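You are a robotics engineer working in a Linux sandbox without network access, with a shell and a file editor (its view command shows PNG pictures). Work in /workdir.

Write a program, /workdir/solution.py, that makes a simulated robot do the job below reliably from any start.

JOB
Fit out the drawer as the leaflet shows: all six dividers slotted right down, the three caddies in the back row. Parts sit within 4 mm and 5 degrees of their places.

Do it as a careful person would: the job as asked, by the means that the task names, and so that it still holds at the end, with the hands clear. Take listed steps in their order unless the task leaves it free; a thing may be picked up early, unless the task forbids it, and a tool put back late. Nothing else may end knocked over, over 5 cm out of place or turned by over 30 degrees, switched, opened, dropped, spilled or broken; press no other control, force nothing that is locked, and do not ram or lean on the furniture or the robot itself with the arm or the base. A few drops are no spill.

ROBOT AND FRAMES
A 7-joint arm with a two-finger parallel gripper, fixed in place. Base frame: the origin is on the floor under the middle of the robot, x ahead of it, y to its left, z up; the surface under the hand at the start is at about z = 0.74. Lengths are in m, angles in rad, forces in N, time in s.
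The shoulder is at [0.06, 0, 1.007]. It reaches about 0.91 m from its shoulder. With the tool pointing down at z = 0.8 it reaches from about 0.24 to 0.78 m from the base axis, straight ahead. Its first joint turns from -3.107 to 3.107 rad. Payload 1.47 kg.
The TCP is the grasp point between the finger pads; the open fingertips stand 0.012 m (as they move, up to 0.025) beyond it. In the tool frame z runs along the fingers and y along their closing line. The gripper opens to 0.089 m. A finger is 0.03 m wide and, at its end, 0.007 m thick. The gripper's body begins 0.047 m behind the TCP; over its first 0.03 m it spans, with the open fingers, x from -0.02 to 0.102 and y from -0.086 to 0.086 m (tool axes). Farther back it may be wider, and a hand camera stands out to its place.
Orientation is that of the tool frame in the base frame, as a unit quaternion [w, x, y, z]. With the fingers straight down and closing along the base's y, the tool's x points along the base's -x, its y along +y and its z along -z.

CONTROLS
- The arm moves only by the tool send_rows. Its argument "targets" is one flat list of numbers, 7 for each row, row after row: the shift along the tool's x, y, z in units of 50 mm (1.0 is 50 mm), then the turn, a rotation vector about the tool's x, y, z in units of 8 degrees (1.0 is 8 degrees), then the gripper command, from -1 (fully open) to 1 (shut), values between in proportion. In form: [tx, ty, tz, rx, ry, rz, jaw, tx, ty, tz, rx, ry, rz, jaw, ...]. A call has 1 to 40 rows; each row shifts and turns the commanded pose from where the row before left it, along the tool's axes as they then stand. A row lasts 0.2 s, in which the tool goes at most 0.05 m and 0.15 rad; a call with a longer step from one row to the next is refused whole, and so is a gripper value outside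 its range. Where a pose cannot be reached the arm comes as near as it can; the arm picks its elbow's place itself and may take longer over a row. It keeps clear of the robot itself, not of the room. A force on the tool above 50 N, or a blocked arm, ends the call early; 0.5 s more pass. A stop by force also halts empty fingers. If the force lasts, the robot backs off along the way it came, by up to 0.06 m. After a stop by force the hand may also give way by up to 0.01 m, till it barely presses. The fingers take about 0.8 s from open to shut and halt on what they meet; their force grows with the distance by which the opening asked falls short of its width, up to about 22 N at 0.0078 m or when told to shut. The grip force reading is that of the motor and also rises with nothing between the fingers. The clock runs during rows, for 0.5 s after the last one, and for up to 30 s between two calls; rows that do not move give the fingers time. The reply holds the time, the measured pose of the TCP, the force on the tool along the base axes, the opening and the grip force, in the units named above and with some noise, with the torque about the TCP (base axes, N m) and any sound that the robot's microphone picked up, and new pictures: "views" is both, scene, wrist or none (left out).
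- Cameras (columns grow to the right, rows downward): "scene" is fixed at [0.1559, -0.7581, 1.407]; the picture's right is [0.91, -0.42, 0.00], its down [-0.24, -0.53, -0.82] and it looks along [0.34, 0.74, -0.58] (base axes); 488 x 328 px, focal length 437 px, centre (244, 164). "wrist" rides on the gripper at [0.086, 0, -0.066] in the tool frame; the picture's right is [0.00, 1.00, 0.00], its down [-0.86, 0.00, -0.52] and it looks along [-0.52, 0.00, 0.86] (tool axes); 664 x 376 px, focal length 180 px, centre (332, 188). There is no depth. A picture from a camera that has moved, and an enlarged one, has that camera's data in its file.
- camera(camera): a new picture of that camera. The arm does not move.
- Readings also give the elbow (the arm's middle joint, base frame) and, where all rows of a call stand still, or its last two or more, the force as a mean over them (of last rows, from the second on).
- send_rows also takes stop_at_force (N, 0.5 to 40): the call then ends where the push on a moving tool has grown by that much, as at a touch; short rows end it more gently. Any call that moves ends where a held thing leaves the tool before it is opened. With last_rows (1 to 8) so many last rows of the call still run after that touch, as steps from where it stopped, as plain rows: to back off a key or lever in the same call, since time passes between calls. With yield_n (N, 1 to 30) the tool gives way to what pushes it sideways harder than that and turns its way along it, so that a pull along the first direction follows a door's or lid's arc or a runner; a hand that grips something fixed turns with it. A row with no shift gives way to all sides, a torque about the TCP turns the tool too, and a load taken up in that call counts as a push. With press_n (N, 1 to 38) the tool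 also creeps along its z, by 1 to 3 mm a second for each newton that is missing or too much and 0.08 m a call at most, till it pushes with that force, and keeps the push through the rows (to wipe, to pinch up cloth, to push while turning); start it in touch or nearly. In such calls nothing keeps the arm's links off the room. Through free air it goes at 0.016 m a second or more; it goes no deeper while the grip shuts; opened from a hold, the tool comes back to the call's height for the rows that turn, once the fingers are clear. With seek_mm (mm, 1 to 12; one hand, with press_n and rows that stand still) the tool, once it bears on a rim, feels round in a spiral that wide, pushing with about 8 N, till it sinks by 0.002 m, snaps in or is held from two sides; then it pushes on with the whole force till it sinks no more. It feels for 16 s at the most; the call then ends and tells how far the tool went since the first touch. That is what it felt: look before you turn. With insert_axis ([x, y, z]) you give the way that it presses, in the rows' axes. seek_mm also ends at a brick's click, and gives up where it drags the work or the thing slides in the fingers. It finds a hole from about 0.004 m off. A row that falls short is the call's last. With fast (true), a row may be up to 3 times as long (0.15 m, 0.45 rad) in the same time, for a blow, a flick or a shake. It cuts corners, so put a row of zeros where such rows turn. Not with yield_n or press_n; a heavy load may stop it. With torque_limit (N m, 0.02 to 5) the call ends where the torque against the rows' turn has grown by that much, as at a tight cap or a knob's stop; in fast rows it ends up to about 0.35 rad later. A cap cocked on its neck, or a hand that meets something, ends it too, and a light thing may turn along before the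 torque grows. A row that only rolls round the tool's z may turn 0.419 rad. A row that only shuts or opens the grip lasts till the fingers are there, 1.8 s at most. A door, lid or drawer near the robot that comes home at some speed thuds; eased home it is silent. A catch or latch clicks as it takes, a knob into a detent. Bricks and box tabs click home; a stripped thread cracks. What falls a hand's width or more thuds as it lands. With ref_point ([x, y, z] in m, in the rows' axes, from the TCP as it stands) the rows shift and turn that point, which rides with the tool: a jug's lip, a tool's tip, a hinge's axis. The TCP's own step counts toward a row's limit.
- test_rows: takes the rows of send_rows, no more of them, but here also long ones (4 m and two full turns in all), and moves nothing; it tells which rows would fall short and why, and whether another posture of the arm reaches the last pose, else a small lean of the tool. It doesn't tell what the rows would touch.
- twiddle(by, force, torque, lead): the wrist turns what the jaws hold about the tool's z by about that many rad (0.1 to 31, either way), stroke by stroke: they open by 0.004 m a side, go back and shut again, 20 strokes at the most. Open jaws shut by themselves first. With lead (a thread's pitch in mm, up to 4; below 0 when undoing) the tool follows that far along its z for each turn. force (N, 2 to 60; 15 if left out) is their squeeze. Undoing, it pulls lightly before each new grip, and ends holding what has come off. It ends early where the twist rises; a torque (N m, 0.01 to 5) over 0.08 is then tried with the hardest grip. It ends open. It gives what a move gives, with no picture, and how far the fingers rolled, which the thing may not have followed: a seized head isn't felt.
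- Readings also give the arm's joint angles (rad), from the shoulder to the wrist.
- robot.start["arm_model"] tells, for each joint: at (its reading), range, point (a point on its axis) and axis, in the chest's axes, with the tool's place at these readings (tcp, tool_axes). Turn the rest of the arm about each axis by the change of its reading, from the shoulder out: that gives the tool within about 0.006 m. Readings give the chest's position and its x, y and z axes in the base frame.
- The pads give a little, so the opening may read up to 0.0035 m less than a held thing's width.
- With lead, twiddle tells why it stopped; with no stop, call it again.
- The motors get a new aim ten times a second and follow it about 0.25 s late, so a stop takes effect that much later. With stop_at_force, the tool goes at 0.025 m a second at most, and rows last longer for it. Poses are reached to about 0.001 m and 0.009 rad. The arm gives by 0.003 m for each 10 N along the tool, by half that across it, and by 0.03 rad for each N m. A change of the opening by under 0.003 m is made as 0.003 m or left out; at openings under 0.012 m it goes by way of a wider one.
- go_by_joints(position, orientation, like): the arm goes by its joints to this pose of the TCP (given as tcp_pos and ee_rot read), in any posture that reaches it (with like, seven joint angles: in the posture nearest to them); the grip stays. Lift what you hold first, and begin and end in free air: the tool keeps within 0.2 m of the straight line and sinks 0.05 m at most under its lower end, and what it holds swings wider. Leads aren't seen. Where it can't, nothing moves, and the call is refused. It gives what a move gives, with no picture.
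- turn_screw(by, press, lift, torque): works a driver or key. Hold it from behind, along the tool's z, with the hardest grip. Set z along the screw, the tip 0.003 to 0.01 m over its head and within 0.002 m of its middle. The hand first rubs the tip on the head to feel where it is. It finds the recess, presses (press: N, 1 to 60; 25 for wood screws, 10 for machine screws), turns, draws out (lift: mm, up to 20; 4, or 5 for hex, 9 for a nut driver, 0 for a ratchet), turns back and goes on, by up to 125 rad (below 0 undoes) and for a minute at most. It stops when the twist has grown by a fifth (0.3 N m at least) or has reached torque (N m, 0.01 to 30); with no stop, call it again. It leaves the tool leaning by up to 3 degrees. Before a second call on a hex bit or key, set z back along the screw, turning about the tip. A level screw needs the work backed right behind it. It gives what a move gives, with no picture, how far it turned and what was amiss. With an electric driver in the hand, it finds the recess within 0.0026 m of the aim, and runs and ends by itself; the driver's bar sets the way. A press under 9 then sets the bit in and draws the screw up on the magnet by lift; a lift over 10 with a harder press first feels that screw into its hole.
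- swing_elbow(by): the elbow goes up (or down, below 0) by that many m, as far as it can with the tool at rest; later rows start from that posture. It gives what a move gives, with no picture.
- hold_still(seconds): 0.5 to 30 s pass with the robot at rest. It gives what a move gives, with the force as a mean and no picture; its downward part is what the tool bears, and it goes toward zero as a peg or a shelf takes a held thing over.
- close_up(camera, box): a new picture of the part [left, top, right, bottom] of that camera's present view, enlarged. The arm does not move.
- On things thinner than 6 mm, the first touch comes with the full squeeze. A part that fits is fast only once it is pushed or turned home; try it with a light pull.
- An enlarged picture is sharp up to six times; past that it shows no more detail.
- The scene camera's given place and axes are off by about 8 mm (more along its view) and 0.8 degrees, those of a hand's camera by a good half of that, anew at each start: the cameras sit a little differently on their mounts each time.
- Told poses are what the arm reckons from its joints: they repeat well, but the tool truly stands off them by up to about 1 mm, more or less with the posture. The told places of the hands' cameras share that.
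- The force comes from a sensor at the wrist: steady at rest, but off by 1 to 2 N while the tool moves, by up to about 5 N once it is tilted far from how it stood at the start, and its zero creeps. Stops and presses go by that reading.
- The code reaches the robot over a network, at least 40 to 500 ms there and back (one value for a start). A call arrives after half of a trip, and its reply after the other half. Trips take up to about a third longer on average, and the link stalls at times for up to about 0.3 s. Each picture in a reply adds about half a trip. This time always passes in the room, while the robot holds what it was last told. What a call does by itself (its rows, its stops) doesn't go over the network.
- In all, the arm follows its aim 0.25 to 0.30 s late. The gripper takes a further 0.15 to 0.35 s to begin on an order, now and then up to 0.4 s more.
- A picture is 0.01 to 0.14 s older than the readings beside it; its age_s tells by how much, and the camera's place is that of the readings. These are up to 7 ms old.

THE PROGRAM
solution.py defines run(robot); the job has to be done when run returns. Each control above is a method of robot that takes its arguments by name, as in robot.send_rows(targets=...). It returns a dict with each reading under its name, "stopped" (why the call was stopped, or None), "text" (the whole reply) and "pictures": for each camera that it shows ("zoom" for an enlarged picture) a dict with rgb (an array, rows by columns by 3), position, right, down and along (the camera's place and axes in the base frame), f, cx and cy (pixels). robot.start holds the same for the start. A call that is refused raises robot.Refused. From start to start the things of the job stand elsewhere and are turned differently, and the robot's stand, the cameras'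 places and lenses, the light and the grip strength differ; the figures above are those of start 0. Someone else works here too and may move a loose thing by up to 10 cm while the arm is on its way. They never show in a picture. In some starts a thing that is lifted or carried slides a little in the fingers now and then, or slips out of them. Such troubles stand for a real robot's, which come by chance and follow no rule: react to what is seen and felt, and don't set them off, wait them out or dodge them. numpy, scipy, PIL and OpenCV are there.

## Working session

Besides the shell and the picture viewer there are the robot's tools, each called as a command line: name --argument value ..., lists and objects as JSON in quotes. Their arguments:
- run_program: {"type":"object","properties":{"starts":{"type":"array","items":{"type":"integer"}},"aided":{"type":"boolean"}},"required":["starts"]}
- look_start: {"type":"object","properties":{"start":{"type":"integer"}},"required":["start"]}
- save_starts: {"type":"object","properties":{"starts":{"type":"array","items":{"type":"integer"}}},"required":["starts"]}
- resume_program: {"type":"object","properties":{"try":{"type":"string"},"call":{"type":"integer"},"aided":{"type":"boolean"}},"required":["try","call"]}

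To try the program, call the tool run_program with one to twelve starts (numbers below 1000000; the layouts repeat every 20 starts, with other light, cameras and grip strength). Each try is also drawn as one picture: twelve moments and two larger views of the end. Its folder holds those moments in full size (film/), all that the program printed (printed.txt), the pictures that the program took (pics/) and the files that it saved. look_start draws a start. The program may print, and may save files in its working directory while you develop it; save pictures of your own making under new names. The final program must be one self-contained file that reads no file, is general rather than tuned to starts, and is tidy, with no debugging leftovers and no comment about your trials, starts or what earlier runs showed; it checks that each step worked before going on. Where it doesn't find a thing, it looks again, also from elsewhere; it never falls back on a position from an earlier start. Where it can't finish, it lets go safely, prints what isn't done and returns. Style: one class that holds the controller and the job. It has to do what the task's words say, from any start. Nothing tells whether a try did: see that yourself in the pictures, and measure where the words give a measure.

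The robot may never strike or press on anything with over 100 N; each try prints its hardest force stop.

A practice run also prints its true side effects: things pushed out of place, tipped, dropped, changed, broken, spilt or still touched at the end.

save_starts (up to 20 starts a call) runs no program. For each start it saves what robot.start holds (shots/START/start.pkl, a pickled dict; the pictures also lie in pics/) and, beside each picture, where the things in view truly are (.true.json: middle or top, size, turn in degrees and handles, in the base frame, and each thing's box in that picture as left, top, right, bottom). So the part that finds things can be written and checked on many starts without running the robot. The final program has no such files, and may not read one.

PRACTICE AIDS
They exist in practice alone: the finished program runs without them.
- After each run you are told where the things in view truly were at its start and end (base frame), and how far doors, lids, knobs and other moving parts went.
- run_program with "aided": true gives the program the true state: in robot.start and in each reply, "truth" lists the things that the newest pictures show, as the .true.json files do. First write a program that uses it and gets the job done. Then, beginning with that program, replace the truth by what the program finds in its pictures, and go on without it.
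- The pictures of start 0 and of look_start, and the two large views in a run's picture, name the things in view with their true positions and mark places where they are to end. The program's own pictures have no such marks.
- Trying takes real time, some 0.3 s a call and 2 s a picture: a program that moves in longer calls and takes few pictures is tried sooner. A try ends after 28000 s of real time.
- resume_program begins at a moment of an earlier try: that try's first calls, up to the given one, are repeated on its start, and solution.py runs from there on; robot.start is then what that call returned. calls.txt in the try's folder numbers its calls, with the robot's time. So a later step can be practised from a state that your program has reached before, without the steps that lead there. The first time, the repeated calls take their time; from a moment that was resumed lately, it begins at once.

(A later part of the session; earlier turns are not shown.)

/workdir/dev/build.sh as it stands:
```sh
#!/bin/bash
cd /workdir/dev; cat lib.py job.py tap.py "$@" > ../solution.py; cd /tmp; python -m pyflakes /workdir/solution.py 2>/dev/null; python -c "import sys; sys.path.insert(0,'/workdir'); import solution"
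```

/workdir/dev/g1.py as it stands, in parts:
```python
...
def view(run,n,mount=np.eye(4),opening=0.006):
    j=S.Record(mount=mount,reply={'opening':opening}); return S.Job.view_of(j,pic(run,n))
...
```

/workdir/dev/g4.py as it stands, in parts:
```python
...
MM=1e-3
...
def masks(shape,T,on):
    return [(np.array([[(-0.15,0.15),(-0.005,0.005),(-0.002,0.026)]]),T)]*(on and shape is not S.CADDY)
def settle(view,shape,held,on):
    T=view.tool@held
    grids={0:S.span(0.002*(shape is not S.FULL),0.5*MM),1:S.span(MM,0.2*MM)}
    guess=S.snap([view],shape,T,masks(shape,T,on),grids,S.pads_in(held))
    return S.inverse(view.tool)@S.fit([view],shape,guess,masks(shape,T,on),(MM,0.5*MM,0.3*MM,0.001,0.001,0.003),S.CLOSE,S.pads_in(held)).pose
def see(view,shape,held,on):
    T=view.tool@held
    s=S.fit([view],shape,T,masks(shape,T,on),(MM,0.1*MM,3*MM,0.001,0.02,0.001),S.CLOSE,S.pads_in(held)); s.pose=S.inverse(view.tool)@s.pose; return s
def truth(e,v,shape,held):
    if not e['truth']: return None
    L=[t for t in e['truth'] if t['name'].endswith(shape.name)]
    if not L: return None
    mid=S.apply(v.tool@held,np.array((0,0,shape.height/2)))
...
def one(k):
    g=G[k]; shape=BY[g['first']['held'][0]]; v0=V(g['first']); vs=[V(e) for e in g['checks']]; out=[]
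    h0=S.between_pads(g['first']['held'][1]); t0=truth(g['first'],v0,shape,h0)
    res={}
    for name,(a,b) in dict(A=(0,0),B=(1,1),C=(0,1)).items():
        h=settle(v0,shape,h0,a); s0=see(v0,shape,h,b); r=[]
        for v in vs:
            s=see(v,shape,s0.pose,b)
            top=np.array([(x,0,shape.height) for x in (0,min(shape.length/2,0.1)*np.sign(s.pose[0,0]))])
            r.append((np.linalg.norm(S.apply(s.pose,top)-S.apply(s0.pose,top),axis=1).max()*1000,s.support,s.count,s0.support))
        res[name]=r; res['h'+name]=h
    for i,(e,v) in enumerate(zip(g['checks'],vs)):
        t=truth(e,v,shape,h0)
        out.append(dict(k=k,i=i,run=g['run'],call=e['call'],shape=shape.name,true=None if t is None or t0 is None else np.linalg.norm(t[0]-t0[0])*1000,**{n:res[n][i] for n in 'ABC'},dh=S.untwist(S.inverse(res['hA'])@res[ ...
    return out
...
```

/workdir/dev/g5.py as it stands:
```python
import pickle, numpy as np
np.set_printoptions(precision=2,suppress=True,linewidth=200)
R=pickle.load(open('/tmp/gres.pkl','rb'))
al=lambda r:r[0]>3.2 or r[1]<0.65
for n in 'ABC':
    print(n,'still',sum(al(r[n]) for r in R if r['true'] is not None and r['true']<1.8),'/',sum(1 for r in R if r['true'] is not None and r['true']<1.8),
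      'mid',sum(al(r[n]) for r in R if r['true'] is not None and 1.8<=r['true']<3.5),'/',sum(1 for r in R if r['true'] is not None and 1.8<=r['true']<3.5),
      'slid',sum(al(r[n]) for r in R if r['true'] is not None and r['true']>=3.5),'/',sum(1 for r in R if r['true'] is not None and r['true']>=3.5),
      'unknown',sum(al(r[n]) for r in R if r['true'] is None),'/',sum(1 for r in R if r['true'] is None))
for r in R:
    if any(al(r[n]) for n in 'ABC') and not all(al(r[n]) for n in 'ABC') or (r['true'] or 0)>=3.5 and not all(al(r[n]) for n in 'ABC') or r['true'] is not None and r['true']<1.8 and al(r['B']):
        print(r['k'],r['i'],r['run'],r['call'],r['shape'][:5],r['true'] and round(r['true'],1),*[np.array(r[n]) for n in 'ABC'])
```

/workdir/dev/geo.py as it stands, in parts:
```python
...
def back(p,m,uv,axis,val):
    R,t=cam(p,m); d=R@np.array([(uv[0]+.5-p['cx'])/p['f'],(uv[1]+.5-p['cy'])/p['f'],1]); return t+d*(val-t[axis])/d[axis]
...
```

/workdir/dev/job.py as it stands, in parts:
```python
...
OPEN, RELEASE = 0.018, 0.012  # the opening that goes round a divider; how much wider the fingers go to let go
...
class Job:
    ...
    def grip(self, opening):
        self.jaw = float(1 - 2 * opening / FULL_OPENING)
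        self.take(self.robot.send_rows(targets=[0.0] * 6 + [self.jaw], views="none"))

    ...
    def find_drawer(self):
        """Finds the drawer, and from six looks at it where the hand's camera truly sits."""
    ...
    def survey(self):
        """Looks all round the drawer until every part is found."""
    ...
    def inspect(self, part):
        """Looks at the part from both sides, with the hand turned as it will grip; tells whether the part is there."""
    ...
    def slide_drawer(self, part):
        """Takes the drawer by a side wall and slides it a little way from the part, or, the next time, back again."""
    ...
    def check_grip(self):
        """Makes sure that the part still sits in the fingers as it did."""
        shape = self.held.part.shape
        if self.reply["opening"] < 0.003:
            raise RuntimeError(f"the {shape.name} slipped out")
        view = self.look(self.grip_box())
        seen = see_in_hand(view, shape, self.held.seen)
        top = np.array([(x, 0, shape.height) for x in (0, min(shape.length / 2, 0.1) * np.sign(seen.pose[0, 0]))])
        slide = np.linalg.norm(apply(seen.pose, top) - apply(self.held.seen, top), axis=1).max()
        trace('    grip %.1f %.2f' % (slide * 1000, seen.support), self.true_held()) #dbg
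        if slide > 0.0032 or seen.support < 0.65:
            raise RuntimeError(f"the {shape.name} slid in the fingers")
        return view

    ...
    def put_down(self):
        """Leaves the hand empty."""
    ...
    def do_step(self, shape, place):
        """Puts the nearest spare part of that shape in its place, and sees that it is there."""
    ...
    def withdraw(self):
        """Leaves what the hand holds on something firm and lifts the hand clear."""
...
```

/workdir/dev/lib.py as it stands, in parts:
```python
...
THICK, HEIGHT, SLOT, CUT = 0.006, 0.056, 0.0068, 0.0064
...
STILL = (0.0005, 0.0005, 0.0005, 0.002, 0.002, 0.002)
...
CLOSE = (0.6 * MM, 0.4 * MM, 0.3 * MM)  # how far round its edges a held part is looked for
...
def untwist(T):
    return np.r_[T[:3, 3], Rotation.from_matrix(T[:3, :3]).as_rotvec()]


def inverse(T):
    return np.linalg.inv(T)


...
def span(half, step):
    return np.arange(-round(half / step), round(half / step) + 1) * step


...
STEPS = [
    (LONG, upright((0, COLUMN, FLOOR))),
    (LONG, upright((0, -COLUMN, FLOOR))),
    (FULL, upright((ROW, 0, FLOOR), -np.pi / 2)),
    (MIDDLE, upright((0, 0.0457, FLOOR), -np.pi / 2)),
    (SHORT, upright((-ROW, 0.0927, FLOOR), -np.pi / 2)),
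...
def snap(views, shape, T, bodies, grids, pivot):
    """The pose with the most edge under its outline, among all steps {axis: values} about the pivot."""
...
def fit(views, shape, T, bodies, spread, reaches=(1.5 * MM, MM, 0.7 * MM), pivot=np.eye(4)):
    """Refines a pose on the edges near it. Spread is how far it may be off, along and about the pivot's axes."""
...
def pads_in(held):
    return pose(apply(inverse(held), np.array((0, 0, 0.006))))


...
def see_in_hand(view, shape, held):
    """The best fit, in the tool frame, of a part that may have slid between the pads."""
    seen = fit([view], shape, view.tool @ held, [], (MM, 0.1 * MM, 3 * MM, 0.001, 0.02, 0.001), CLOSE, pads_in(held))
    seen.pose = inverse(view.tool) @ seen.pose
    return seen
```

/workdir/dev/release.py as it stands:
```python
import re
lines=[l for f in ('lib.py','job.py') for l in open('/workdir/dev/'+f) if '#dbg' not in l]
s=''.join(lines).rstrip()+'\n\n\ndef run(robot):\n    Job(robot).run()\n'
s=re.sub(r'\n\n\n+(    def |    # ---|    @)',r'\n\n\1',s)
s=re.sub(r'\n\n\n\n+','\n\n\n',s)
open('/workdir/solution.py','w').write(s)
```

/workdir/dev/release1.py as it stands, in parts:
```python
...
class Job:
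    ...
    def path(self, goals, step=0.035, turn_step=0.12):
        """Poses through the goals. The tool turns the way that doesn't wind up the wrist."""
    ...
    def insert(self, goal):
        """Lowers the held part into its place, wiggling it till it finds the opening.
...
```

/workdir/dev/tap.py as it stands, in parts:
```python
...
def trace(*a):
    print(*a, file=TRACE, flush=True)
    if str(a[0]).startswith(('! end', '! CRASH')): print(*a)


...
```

```bash
cd /workdir/dev; python - <<'EOF'
s=open('g4.py').read()
s=s.replace('''    T=view.tool@held
    s=S.fit([view],shape,T,masks(shape,T,on),(MM,0.1*MM,3*MM,0.001,0.02,0.001),S.CLOSE,S.pads_in(held)); s.pose=S.inverse(view.tool)@s.pose; return s
''','''    T=view.tool@held
    sp=(MM,0.1*MM,3*MM,0.001,0.02,0.001)
    s=S.fit([view],shape,T,[],sp,S.CLOSE,S.pads_in(held))
    if on==2:
        G_=S.snap([view],shape,T,[],{0:S.span(0.008,0.5*MM)},S.pads_in(held))
        s2=S.fit([view],shape,G_,[],sp,S.CLOSE,S.pads_in(held))
        if s2.merit>1.1*s.merit: s=s2
    if on:
        s.support=max(s.support,S.fit([view],shape,s.pose,masks(shape,s.pose,1),S.STILL,S.CLOSE[-1:]).support-0.15)
    s.pose=S.inverse(view.tool)@s.pose; return s
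''').replace("dict(A=(0,0),B=(1,1),C=(0,1))","dict(A=(0,0),B=(0,1),C=(0,2))")
open('g6.py','w').write(s)
EOF
OMP_NUM_THREADS=1 python g6.py; python g5.py | cut -c1-170 | head -70
```

```text
A still 2 / 1353 mid 2 / 73 slid 19 / 32 unknown 34 / 1126
B still 2 / 1353 mid 2 / 73 slid 19 / 32 unknown 29 / 1126
C still 21 / 1353 mid 1 / 73 slid 19 / 32 unknown 25 / 1126
12 1 018_start6 130 middl 4.8 [ 1.33  0.82 14.    1.  ] [ 1.33  0.82 14.    1.  ] [ 1.33  0.82 14.    1.  ]
12 2 018_start6 133 middl 5.3 [ 1.36  0.82 14.    1.  ] [ 1.36  0.82 14.    1.  ] [ 1.36  0.82 14.    1.  ]
12 3 018_start6 137 middl 5.0 [ 1.43  0.82 14.    1.  ] [ 1.43  0.82 14.    1.  ] [ 1.43  0.82 14.    1.  ]
243 9 023_start30 406 caddy None [ 0.17  0.64 89.    0.86] [ 0.17  0.64 89.    0.86] [  1.     0.92 129.     0.86]
266 1 026_start24 129 middl 4.0 [ 0.64  0.79 11.    1.  ] [ 0.64  0.79 11.    1.  ] [ 3.48  0.94 15.    1.  ]
266 3 026_start24 138 middl 4.1 [ 0.71  0.86 12.    1.  ] [ 0.71  0.86 12.    1.  ] [ 0.71  0.86 12.    1.  ]
275 3 026_start24 388 caddy 1.7 [ 1.12  0.63 91.    0.89] [ 1.12  0.63 91.    0.89] [  0.73   0.71 100.     0.89]
278 3 026_start24 512 caddy 3.5 [  2.59   0.76 110.     0.87] [  2.59   0.76 110.     0.87] [  2.45   0.93 136.     0.87]
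280 0 026_start24 574 caddy 0.8 [  0.44   0.97 136.     0.49] [  0.44   0.97 136.     0.49] [  4.94   0.97 136.     0.59]
280 1 026_start24 576 caddy 0.7 [  0.5    0.96 134.     0.49] [  0.5    0.96 134.     0.49] [  4.97   0.97 136.     0.59]
280 2 026_start24 579 caddy 0.8 [  0.42   0.96 135.     0.49] [  0.42   0.96 135.     0.49] [  4.92   0.97 136.     0.59]
280 3 026_start24 585 caddy 0.7 [  0.43   0.95 133.     0.49] [  0.43   0.95 133.     0.49] [  4.89   0.96 134.     0.59]
280 4 026_start24 587 caddy 1.0 [  0.56   0.96 134.     0.49] [  0.56   0.96 134.     0.49] [  5.01   0.96 134.     0.59]
280 5 026_start24 590 caddy 0.9 [  0.42   0.97 136.     0.49] [  0.42   0.97 136.     0.49] [  4.89   0.97 136.     0.59]
280 6 026_start24 596 caddy 0.6 [  0.45   0.98 137.     0.49] [  0.45   0.98 137.     0.49] [  4.86   0.98 137.     0.59]
280 7 026_start24 598 caddy 1.0 [  0.54   0.95 133.     0.49] [  0.54   0.95 133.     0.49] [  4.92   0.96 134.     0.59]
280 8 026_start24 601 caddy 0.9 [  0.53   0.96 135.     0.49] [  0.53   0.96 135.     0.49] [  4.91   0.96 134.     0.59]
280 9 026_start24 607 caddy 0.8 [  0.38   0.98 137.     0.49] [  0.38   0.98 137.     0.49] [  4.83   0.98 137.     0.59]
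281 0 026_start24 623 caddy 0.9 [  0.58   0.96 135.     0.49] [  0.58   0.96 135.     0.49] [  4.92   0.96 135.     0.56]
281 1 026_start24 625 caddy 0.2 [  0.62   0.96 134.     0.49] [  0.62   0.96 134.     0.49] [  4.95   0.96 135.     0.56]
281 2 026_start24 628 caddy 0.8 [  0.55   0.94 132.     0.49] [  0.55   0.94 132.     0.49] [  4.88   0.96 134.     0.56]
281 3 026_start24 634 caddy 0.4 [  0.51   0.96 135.     0.49] [  0.51   0.96 135.     0.49] [  4.84   0.95 133.     0.56]
281 4 026_start24 636 caddy 0.7 [  0.64   0.96 134.     0.49] [  0.64   0.96 134.     0.49] [  4.99   0.96 134.     0.56]
281 5 026_start24 639 caddy 0.7 [  0.54   0.96 134.     0.49] [  0.54   0.96 134.     0.49] [  4.9    0.95 133.     0.56]
281 6 026_start24 645 caddy 0.9 [  0.55   0.96 134.     0.49] [  0.55   0.96 134.     0.49] [  4.87   0.95 133.     0.56]
281 7 026_start24 647 caddy 1.0 [  0.66   0.95 133.     0.49] [  0.66   0.95 133.     0.49] [  4.98   0.95 133.     0.56]
281 8 026_start24 650 caddy 0.9 [  0.56   0.96 135.     0.49] [  0.56   0.96 135.     0.49] [  4.92   0.96 135.     0.56]
281 9 026_start24 656 caddy 0.8 [  0.49   0.96 135.     0.49] [  0.49   0.96 135.     0.49] [  4.81   0.96 135.     0.56]
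328 1 029_start24 152 middl 4.0 [ 0.91  0.83 10.    1.  ] [ 0.91  0.83 10.    1.  ] [ 1.99  0.8  12.    1.  ]
328 3 029_start24 163 middl 4.1 [ 0.75  0.83 10.    1.  ] [ 0.75  0.83 10.    1.  ] [ 2.31  0.86 12.    1.  ]
373 1 030_start21 203 short 5.0 [ 2.29  0.92 45.    0.92] [ 2.29  0.92 45.    0.92] [ 2.29  0.92 45.    0.92]
384 3 030_start22 232 short 5.7 [ 0.89  0.81 34.    0.98] [ 0.89  0.81 34.    0.98] [ 0.89  0.81 34.    0.98]
442 0 039_start0 272 short 3.6 [ 3.19  1.   41.    0.98] [ 3.19  1.   41.    0.98] [ 3.19  1.   41.    0.98]
444 0 039_start0 353 short 8.3 [ 4.82  0.91 39.    0.98] [ 4.82  0.91 39.    0.98] [ 2.54  0.95 41.    0.98]
456 1 039_start1 232 full- 1.3 [ 4.52  1.   22.    1.  ] [ 4.52  1.   22.    1.  ] [ 4.52  1.   22.    1.  ]
473 2 039_start2 425 caddy 3.0 [ 0.3   0.62 87.    0.97] [ 0.3   0.62 87.    0.97] [  2.73   0.99 142.     0.97]
497 2 046_start10 79 long  3.7 [ 0.91  1.   37.    1.  ] [ 0.91  1.   37.    1.  ] [ 0.91  1.   37.    1.  ]
580 1 048_start1 444 caddy 5.0 [ 1.93  0.67 83.    0.99] [ 1.93  0.67 83.    0.99] [ 1.93  0.67 83.    0.99]
597 0 050_start32 47 long  None [ 1.73  0.6  37.    0.92] [ 1.73  0.77 37.    0.92] [ 1.73  0.77 37.    0.92]
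598 0 050_start32 78 long  None [ 0.66  0.6  37.    0.77] [ 0.66  0.75 37.    0.77] [ 0.66  0.75 37.    0.77]
599 0 050_start32 108 long  None [ 1.62  0.63 39.    0.83] [ 1.62  0.8  39.    0.83] [ 1.62  0.8  39.    0.83]
601 0 050_start32 173 long  None [ 1.42  0.61 38.    0.89] [ 1.42  0.77 38.    0.89] [ 1.42  0.77 38.    0.89]
602 0 050_start32 190 long  None [ 0.36  0.56 35.    0.71] [ 0.36  0.72 35.    0.72] [ 0.36  0.72 35.    0.72]
628 3 050_start34 279 caddy None [ 0.54  0.58 70.    0.72] [ 0.54  0.58 70.    0.72] [  0.06   0.82 108.     0.89]
632 1 050_start35 51 long  None [ 1.21  0.65 22.    0.82] [ 1.21  0.65 22.    0.82] [ 0.84  0.86 31.    1.  ]
688 1 050_start40 407 caddy None [ 0.41  0.6  84.    0.95] [ 0.41  0.6  84.    0.95] [  2.58   0.86 125.     0.95]
688 2 050_start40 410 caddy None [ 0.65  0.55 77.    0.95] [ 0.65  0.55 77.    0.95] [ 2.09  0.68 97.    0.95]
696 3 050_start41 196 middl None [ 1.11  0.86 12.    1.  ] [ 1.11  0.86 12.    1.  ] [ 3.85  0.94 15.    1.  ]
```

```bash
cd /workdir/dev; cp lib.py lib_v8.py; cp job.py job_v8.py; python - <<'EOF'
s=open('lib.py').read()
old='''    seen.pose = inverse(view.tool) @ seen.pose
    return seen
'''
new='''    foot = np.array([[(-0.15, 0.15), (-0.005, 0.005), (-0.002, HEIGHT / 2 - 0.002)]])
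    top = fit([view], shape, seen.pose, [(foot, seen.pose)], STILL, CLOSE[-1:])
    return Record(pose=inverse(view.tool) @ seen.pose, fits=seen.support > 0.65 or top.support > 0.8)
'''
assert s.count(old)==1
s=s.replace(old,new)
old='''    """The best fit, in the tool frame, of a part that may have slid between the pads."""
'''
new='''    """The pose, in the tool frame, of a part that may have slid between the pads, and whether it fits the view.

    A divider's foot is seen edge-on, so a good fit of the top alone will do.
    """
'''
assert s.count(old)==1
s=s.replace(old,new); open('lib.py','w').write(s)
s=open('job.py').read()
s=s.replace("if slide > 0.0032 or seen.support < 0.65:","if slide > 0.0032 or not seen.fits:").replace("trace('    grip %.1f %.2f' % (slide * 1000, seen.support)","trace('    grip %.1f %s' % (slide * 1000, seen.fits)")
open('job.py','w').write(s)
EOF
diff lib_v8.py lib.py; diff job_v8.py job.py; grep -n "see_in_hand" *.py | grep -E "^(lib|job)\.py"; cat drop5.py; cat tr.sh
```

```text
823c823,826
<     """The best fit, in the tool frame, of a part that may have slid between the pads."""
---
>     """The pose, in the tool frame, of a part that may have slid between the pads, and whether it fits the view.
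> 
>     A divider's foot is seen edge-on, so a good fit of the top alone will do.
>     """
825,826c828,830
<     seen.pose = inverse(view.tool) @ seen.pose
<     return seen
---
>     foot = np.array([[(-0.15, 0.15), (-0.005, 0.005), (-0.002, HEIGHT / 2 - 0.002)]])
>     top = fit([view], shape, seen.pose, [(foot, seen.pose)], STILL, CLOSE[-1:])
>     return Record(pose=inverse(view.tool) @ seen.pose, fits=seen.support > 0.65 or top.support > 0.8)
759,760c759,760
<         trace('    grip %.1f %.2f' % (slide * 1000, seen.support), self.true_held()) #dbg
<         if slide > 0.0032 or seen.support < 0.65:
---
>         trace('    grip %.1f %s' % (slide * 1000, seen.fits), self.true_held()) #dbg
>         if slide > 0.0032 or not seen.fits:
job.py:655:        self.held.seen = see_in_hand(view, part.shape, self.held.pose).pose
job.py:756:        seen = see_in_hand(view, shape, self.held.seen)
lib.py:822:def see_in_hand(view, shape, held):


def MAIN(job):
    """Practice only: lets go of parts on purpose, several times each, to exercise the recovery."""
    global ATTEMPTS
    ATTEMPTS = 70
    rng = np.random.default_rng(int(job.robot.start['pictures']['scene']['rgb'].sum()) + SEED)
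    plain, count, inspect0, since = job.insert, {}, job.inspect, [0]

    def counted(part):
        since[0] += 1
        if since[0] > 30: raise LookupError('too many attempts')
        return inspect0(part)
    job.inspect = counted

    def insert(goal):
        part = job.held.part
        k = count[id(part)] = count.get(id(part), 0) + 1
        since[0] = 0
        rear = part.shape is SHORT and apply(inverse(job.board), part.stand[:3, 3])[0] > 0
        if k > (3 if rear else DROPS[part.shape.name[:4]]):
            return plain(goal)
        part.tried.clear(); part.strokes.clear()
        end = job.drawer @ goal @ pose((0, 0, CARRY - FLOOR)) @ inverse(job.held.pose)
        if k > 1:
            backs = [raised(part.stand @ t @ inverse(job.held.pose), CARRY) for t in (np.eye(4), HALF_TURN)]
            job.travel(min(backs, key=lambda T: abs(job.wrist_angle(T)) + 100 * max(job.stretch(T) - REACH, 0)))
        poses = job.path([job.aim, end])
        u = rng.random()
        n = 0 if u < 0.15 else min(int(rng.integers(1, 4)), len(poses) - 1) if u < 0.9 else int(rng.integers(0, len(poses)))
        n = 1
        poses = (poses + [end, end])[:n + 3]
        jaw = float(1 - 2 * 0.012 / FULL_OPENING)
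        rows = [np.r_[untwist(inverse(a) @ b) / ([0.05] * 3 + [8 * DEG] * 3), jaw if i >= n - 1 else 1.0] for i, (a, b) in enumerate(zip(poses, poses[1:]))]
        job.take(job.robot.send_rows(targets=np.ravel(rows).tolist(), views="none")); job.aim = job.tool.copy()
        job.grip(0)
        trace(' DROP', part.shape.name[:6], job.robot.calls)
        raise RuntimeError('dropped')
    job.insert = insert
    job.run()


DROPS = dict(long=0, full=0, midd=0, shor=0, cadd=0)
SEED = 1
#!/bin/bash
cut -c1-170 /workdir/runs/$1/trace.txt | grep -v "drawer \[\|joints\|home?\|grip \|above\|first\|pushed\|wiggled\|entered\|every row\|insert/move\|put_down/move" | awk '/test_rows/{n++;next} {if(n)print "    ("n" test_rows short)"; n=0; print}' | sed -n "${2:-1},${3:-70}p"
```

```bash
cd /workdir/dev; cat > slide1.py <<'EOF'


def MAIN(job):
    """Practice only: slides the drawer aside and back."""
    job.find_drawer(); job.grip(OPEN); job.survey()
    job.do_step(*STEPS[0])
    for part in (job.parts[2], job.parts[6]):
        for k in range(2):
            job.put_down(); job.inspect(part)
            job.slide_drawer(part)
            job.put_down(); ok = job.inspect(part)
            print(part.shape.name, 'aside' if k == 0 else 'back', ok, (untwist(inverse(job.board) @ job.drawer) * 1000).round(1))
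    job.withdraw()
EOF
./build.sh slide1.py
```

```text
(no output)
```

run_program --starts '[0,5,12]'

```text
start 0: the program ran to its end; ended at 270 s after 146 calls; force stops 0; side effects: none; picture: runs/051_start0/film.png
truly, at the start (base frame, m): long divider middle [0.45, 0.272, 0.777], turned 0.0 degrees; long divider middle [0.45, 0.232, 0.777], turned 0.0 degrees; full-width divider middle [0.45, 0.193, 0.777], turned 0.0 degrees; middle divider middle [0.45, -0.184, 0.777], turned 0.0 degrees; short divider middle [0.375, -0.219, 0.777], turned 0.0 degrees; short divider middle [0.525, -0.22, 0.777], turned 0.0 degrees; oak caddy middle [0.334, -0.278, 0.788], turned 0.0 degrees; oak caddy middle [0.45, -0.279, 0.788], turned 0.0 degrees; oak caddy middle [0.566, -0.279, 0.788], turned 0.0 degrees; grooved drawer middle [0.444, 0.005, 0.788], turned -90.0 degrees; parts board middle [0.45, -0.01, 0.751], turned -90.0 degrees; orange t-shirt middle [0.47, -0.445, 0.759], its own corners (two of the hem, then the upper outer ends) [[0.542, -0.399, 0.742], [0.561, -0.41, 0.742], [0.508, -0.495, 0.741], [0.534, -0.493, 0.742]], the middle of its top edge [0.375, -0.456, 0.761], 23% lying open
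truly, at the end (base frame, m): long divider middle [0.45, 0.272, 0.777], turned 0.0 degrees; long divider middle [0.463, 0.051, 0.783], turned 0.0 degrees; full-width divider middle [0.45, 0.192, 0.777], turned 0.0 degrees; middle divider middle [0.45, -0.185, 0.777], turned 0.0 degrees; short divider middle [0.375, -0.22, 0.777], turned 0.0 degrees; short divider middle [0.525, -0.22, 0.777], turned 0.0 degrees; oak caddy middle [0.334, -0.279, 0.788], turned 0.0 degrees; oak caddy middle [0.45, -0.279, 0.788], turned 0.0 degrees; oak caddy middle [0.566, -0.279, 0.788], turned 0.0 degrees; orange t-shirt middle [0.47, -0.445, 0.759], its own corners (two of the hem, then the upper outer ends) [[0.542, -0.399, 0.742], [0.561, -0.41, 0.742], [0.508, -0.495, 0.741], [0.534, -0.493, 0.742]], the middle of its top edge [0.375, -0.456, 0.761], 23% lying open; grooved drawer middle [0.445, 0.004, 0.788], turned -90.0 degrees; parts board middle [0.45, -0.01, 0.751], turned -90.0 degrees; drawer leaflet middle [0.876, -0.099, 0.873], turned -79.0 degrees
Trying the long divider again: the long divider slid in the fingers.
full-width divider aside True [  0.3 -22.6  -0.3   0.    0.2   1.1]
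full-width divider back True [ 0.6 -1.  -0.2  0.2  0.4 -5.8]
caddy aside True [ 0.9 20.3 -0.2  0.2  0.4 -5.8]
caddy back True [ 0.9 -1.1 -0.2  0.2  0.4 -5.8]
! end: calls 146 pics 43 time 270.1 cpu 45

start 5: the program ran to its end; ended at 254 s after 130 calls; force stops 0; side effects: none; picture: runs/051_start5/film.png
truly, at the start (base frame, m): long divider middle [0.4, 0.272, 0.777], turned 0.0 degrees; long divider middle [0.4, 0.232, 0.777], turned 0.0 degrees; full-width divider middle [0.4, 0.192, 0.777], turned 0.0 degrees; middle divider middle [0.4, -0.185, 0.777], turned 0.0 degrees; short divider middle [0.325, -0.22, 0.777], turned 0.0 degrees; short divider middle [0.475, -0.22, 0.777], turned 0.0 degrees; oak caddy middle [0.284, -0.279, 0.788], turned 0.0 degrees; oak caddy middle [0.4, -0.279, 0.788], turned 0.0 degrees; oak caddy middle [0.516, -0.279, 0.788], turned 0.0 degrees; grooved drawer middle [0.394, 0.005, 0.788], turned -90.0 degrees; parts board middle [0.4, -0.01, 0.751], turned -90.0 degrees; drawer leaflet middle [0.735, -0.089, 0.873], turned -87.0 degrees
truly, at the end (base frame, m): long divider middle [0.4, 0.272, 0.777], turned 0.0 degrees; long divider middle [0.411, 0.052, 0.783], turned 0.0 degrees; full-width divider middle [0.4, 0.192, 0.777], turned 0.0 degrees; middle divider middle [0.4, -0.185, 0.777], turned 0.0 degrees; short divider middle [0.325, -0.22, 0.777], turned 0.0 degrees; short divider middle [0.475, -0.22, 0.777], turned 0.0 degrees; oak caddy middle [0.284, -0.279, 0.788], turned 0.0 degrees; oak caddy middle [0.4, -0.279, 0.788], turned 0.0 degrees; oak caddy middle [0.516, -0.279, 0.788], turned 0.0 degrees; orange t-shirt middle [0.42, -0.445, 0.759], its own corners (two of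 the hem, then the upper outer ends) [[0.492, -0.399, 0.742], [0.511, -0.41, 0.742], [0.458, -0.495, 0.741], [0.484, -0.493, 0.742]], the middle of its top edge [0.325, -0.456, 0.761], 23% lying open; grooved drawer middle [0.392, 0.005, 0.788], turned -90.0 degrees; parts board middle [0.4, -0.01, 0.751], turned -90.0 degrees; drawer leaflet middle [0.735, -0.089, 0.873], turned -87.0 degrees
full-width divider aside True [ -0.2 -22.6  -0.3  -0.1  -0.2   3.2]
full-width divider back True [ 0.1 -0.8  0.1  0.4 -0.3 -3.7]
caddy aside True [ 0.1 21.3  0.1  0.4 -0.3 -3.7]
caddy back True [-0.2 -0.6  0.1  0.4 -0.3 -3.7]
! end: calls 130 pics 39 time 253.7 cpu 45

start 12: the program ran to its end; ended at 229 s after 130 calls; force stops 0; side effects: none; picture: runs/051_start12/film.png
truly, at the start (base frame, m): long divider middle [0.231, 0.476, 0.777], turned 45.0 degrees; long divider middle [0.26, 0.447, 0.777], turned 45.0 degrees; full-width divider middle [0.288, 0.419, 0.777], turned 45.0 degrees; middle divider middle [0.555, 0.153, 0.777], turned 45.0 degrees; short divider middle [0.526, 0.075, 0.777], turned 45.0 degrees; short divider middle [0.632, 0.181, 0.777], turned 45.0 degrees; oak caddy middle [0.539, 0.004, 0.788], turned 45.0 degrees; oak caddy middle [0.621, 0.086, 0.788], turned 45.0 degrees; oak caddy middle [0.703, 0.168, 0.788], turned 45.0 degrees; grooved drawer middle [0.416, 0.282, 0.788], turned -45.0 degrees; parts board middle [0.431, 0.276, 0.751], turned -45.0 degrees; orange t-shirt middle [0.754, -0.017, 0.759], its own corners (two of the hem, then the upper outer ends) [[0.771, 0.066, 0.742], [0.793, 0.072, 0.742], [0.815, -0.026, 0.741], [0.832, -0.006, 0.742]], the middle of its top edge [0.693, -0.092, 0.761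], 23% lying open
truly, at the end (base frame, m): long divider middle [0.231, 0.476, 0.777], turned 45.0 degrees; long divider middle [0.395, 0.331, 0.783], turned 45.0 degrees; full-width divider middle [0.288, 0.419, 0.777], turned 45.0 degrees; middle divider middle [0.555, 0.153, 0.777], turned 45.0 degrees; short divider middle [0.526, 0.075, 0.777], turned 45.0 degrees; short divider middle [0.632, 0.181, 0.777], turned 45.0 degrees; oak caddy middle [0.539, 0.004, 0.788], turned 45.0 degrees; oak caddy middle [0.621, 0.086, 0.788], turned 45.0 degrees; oak caddy middle [0.703, 0.168, 0.788], turned 45.0 degrees; orange t-shirt middle [0.754, -0.017, 0.759], its own corners (two of the hem, then the upper outer ends) [[0.771, 0.066, 0.742], [0.793, 0.072, 0.742], [0.815, -0.026, 0.741], [0.832, -0.006, 0.742]], the middle of its top edge [0.693, -0.092, 0.761], 23% lying open; grooved drawer middle [0.415, 0.284, 0.788], turned -45.0 degrees; parts board middle [0.431, 0.276, 0.751], turned -45.0 degrees; drawer leaflet middle [0.774, 0.494, 0.873], turned -35.0 degrees
full-width divider aside True [ -1.  -20.    0.9   0.2  -0.7   5.5]
full-width divider back True [ 0.2  1.1  0.  -0.1 -0.3 -0.8]
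caddy aside True [ 0.5 23.8  0.  -0.1 -0.3 -0.8]
caddy back True [ 0.3  1.5  0.  -0.1 -0.3 -0.8]
! end: calls 130 pics 39 time 228.9 cpu 44
```

```bash
cd /workdir; python dev/release.py; cp solution.py dev/release2.py; diff dev/release1.py solution.py; cd /tmp && python -c "
import sys; sys.path.insert(0,'/workdir'); import solution; print('ok')"; awk 'length>121' /workdir/solution.py | wc -l
```

```text
823c823,826
<     """The best fit, in the tool frame, of a part that may have slid between the pads."""
---
>     """The pose, in the tool frame, of a part that may have slid between the pads, and whether it fits the view.
> 
>     A divider's foot is seen edge-on, so a good fit of the top alone will do.
>     """
825,826c828,830
<     seen.pose = inverse(view.tool) @ seen.pose
<     return seen
---
>     foot = np.array([[(-0.15, 0.15), (-0.005, 0.005), (-0.002, HEIGHT / 2 - 0.002)]])
>     top = fit([view], shape, seen.pose, [(foot, seen.pose)], STILL, CLOSE[-1:])
>     return Record(pose=inverse(view.tool) @ seen.pose, fits=seen.support > 0.65 or top.support > 0.8)
1560c1564
<         if slide > 0.0032 or seen.support < 0.65:
---
>         if slide > 0.0032 or not seen.fits:
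ok
0
```

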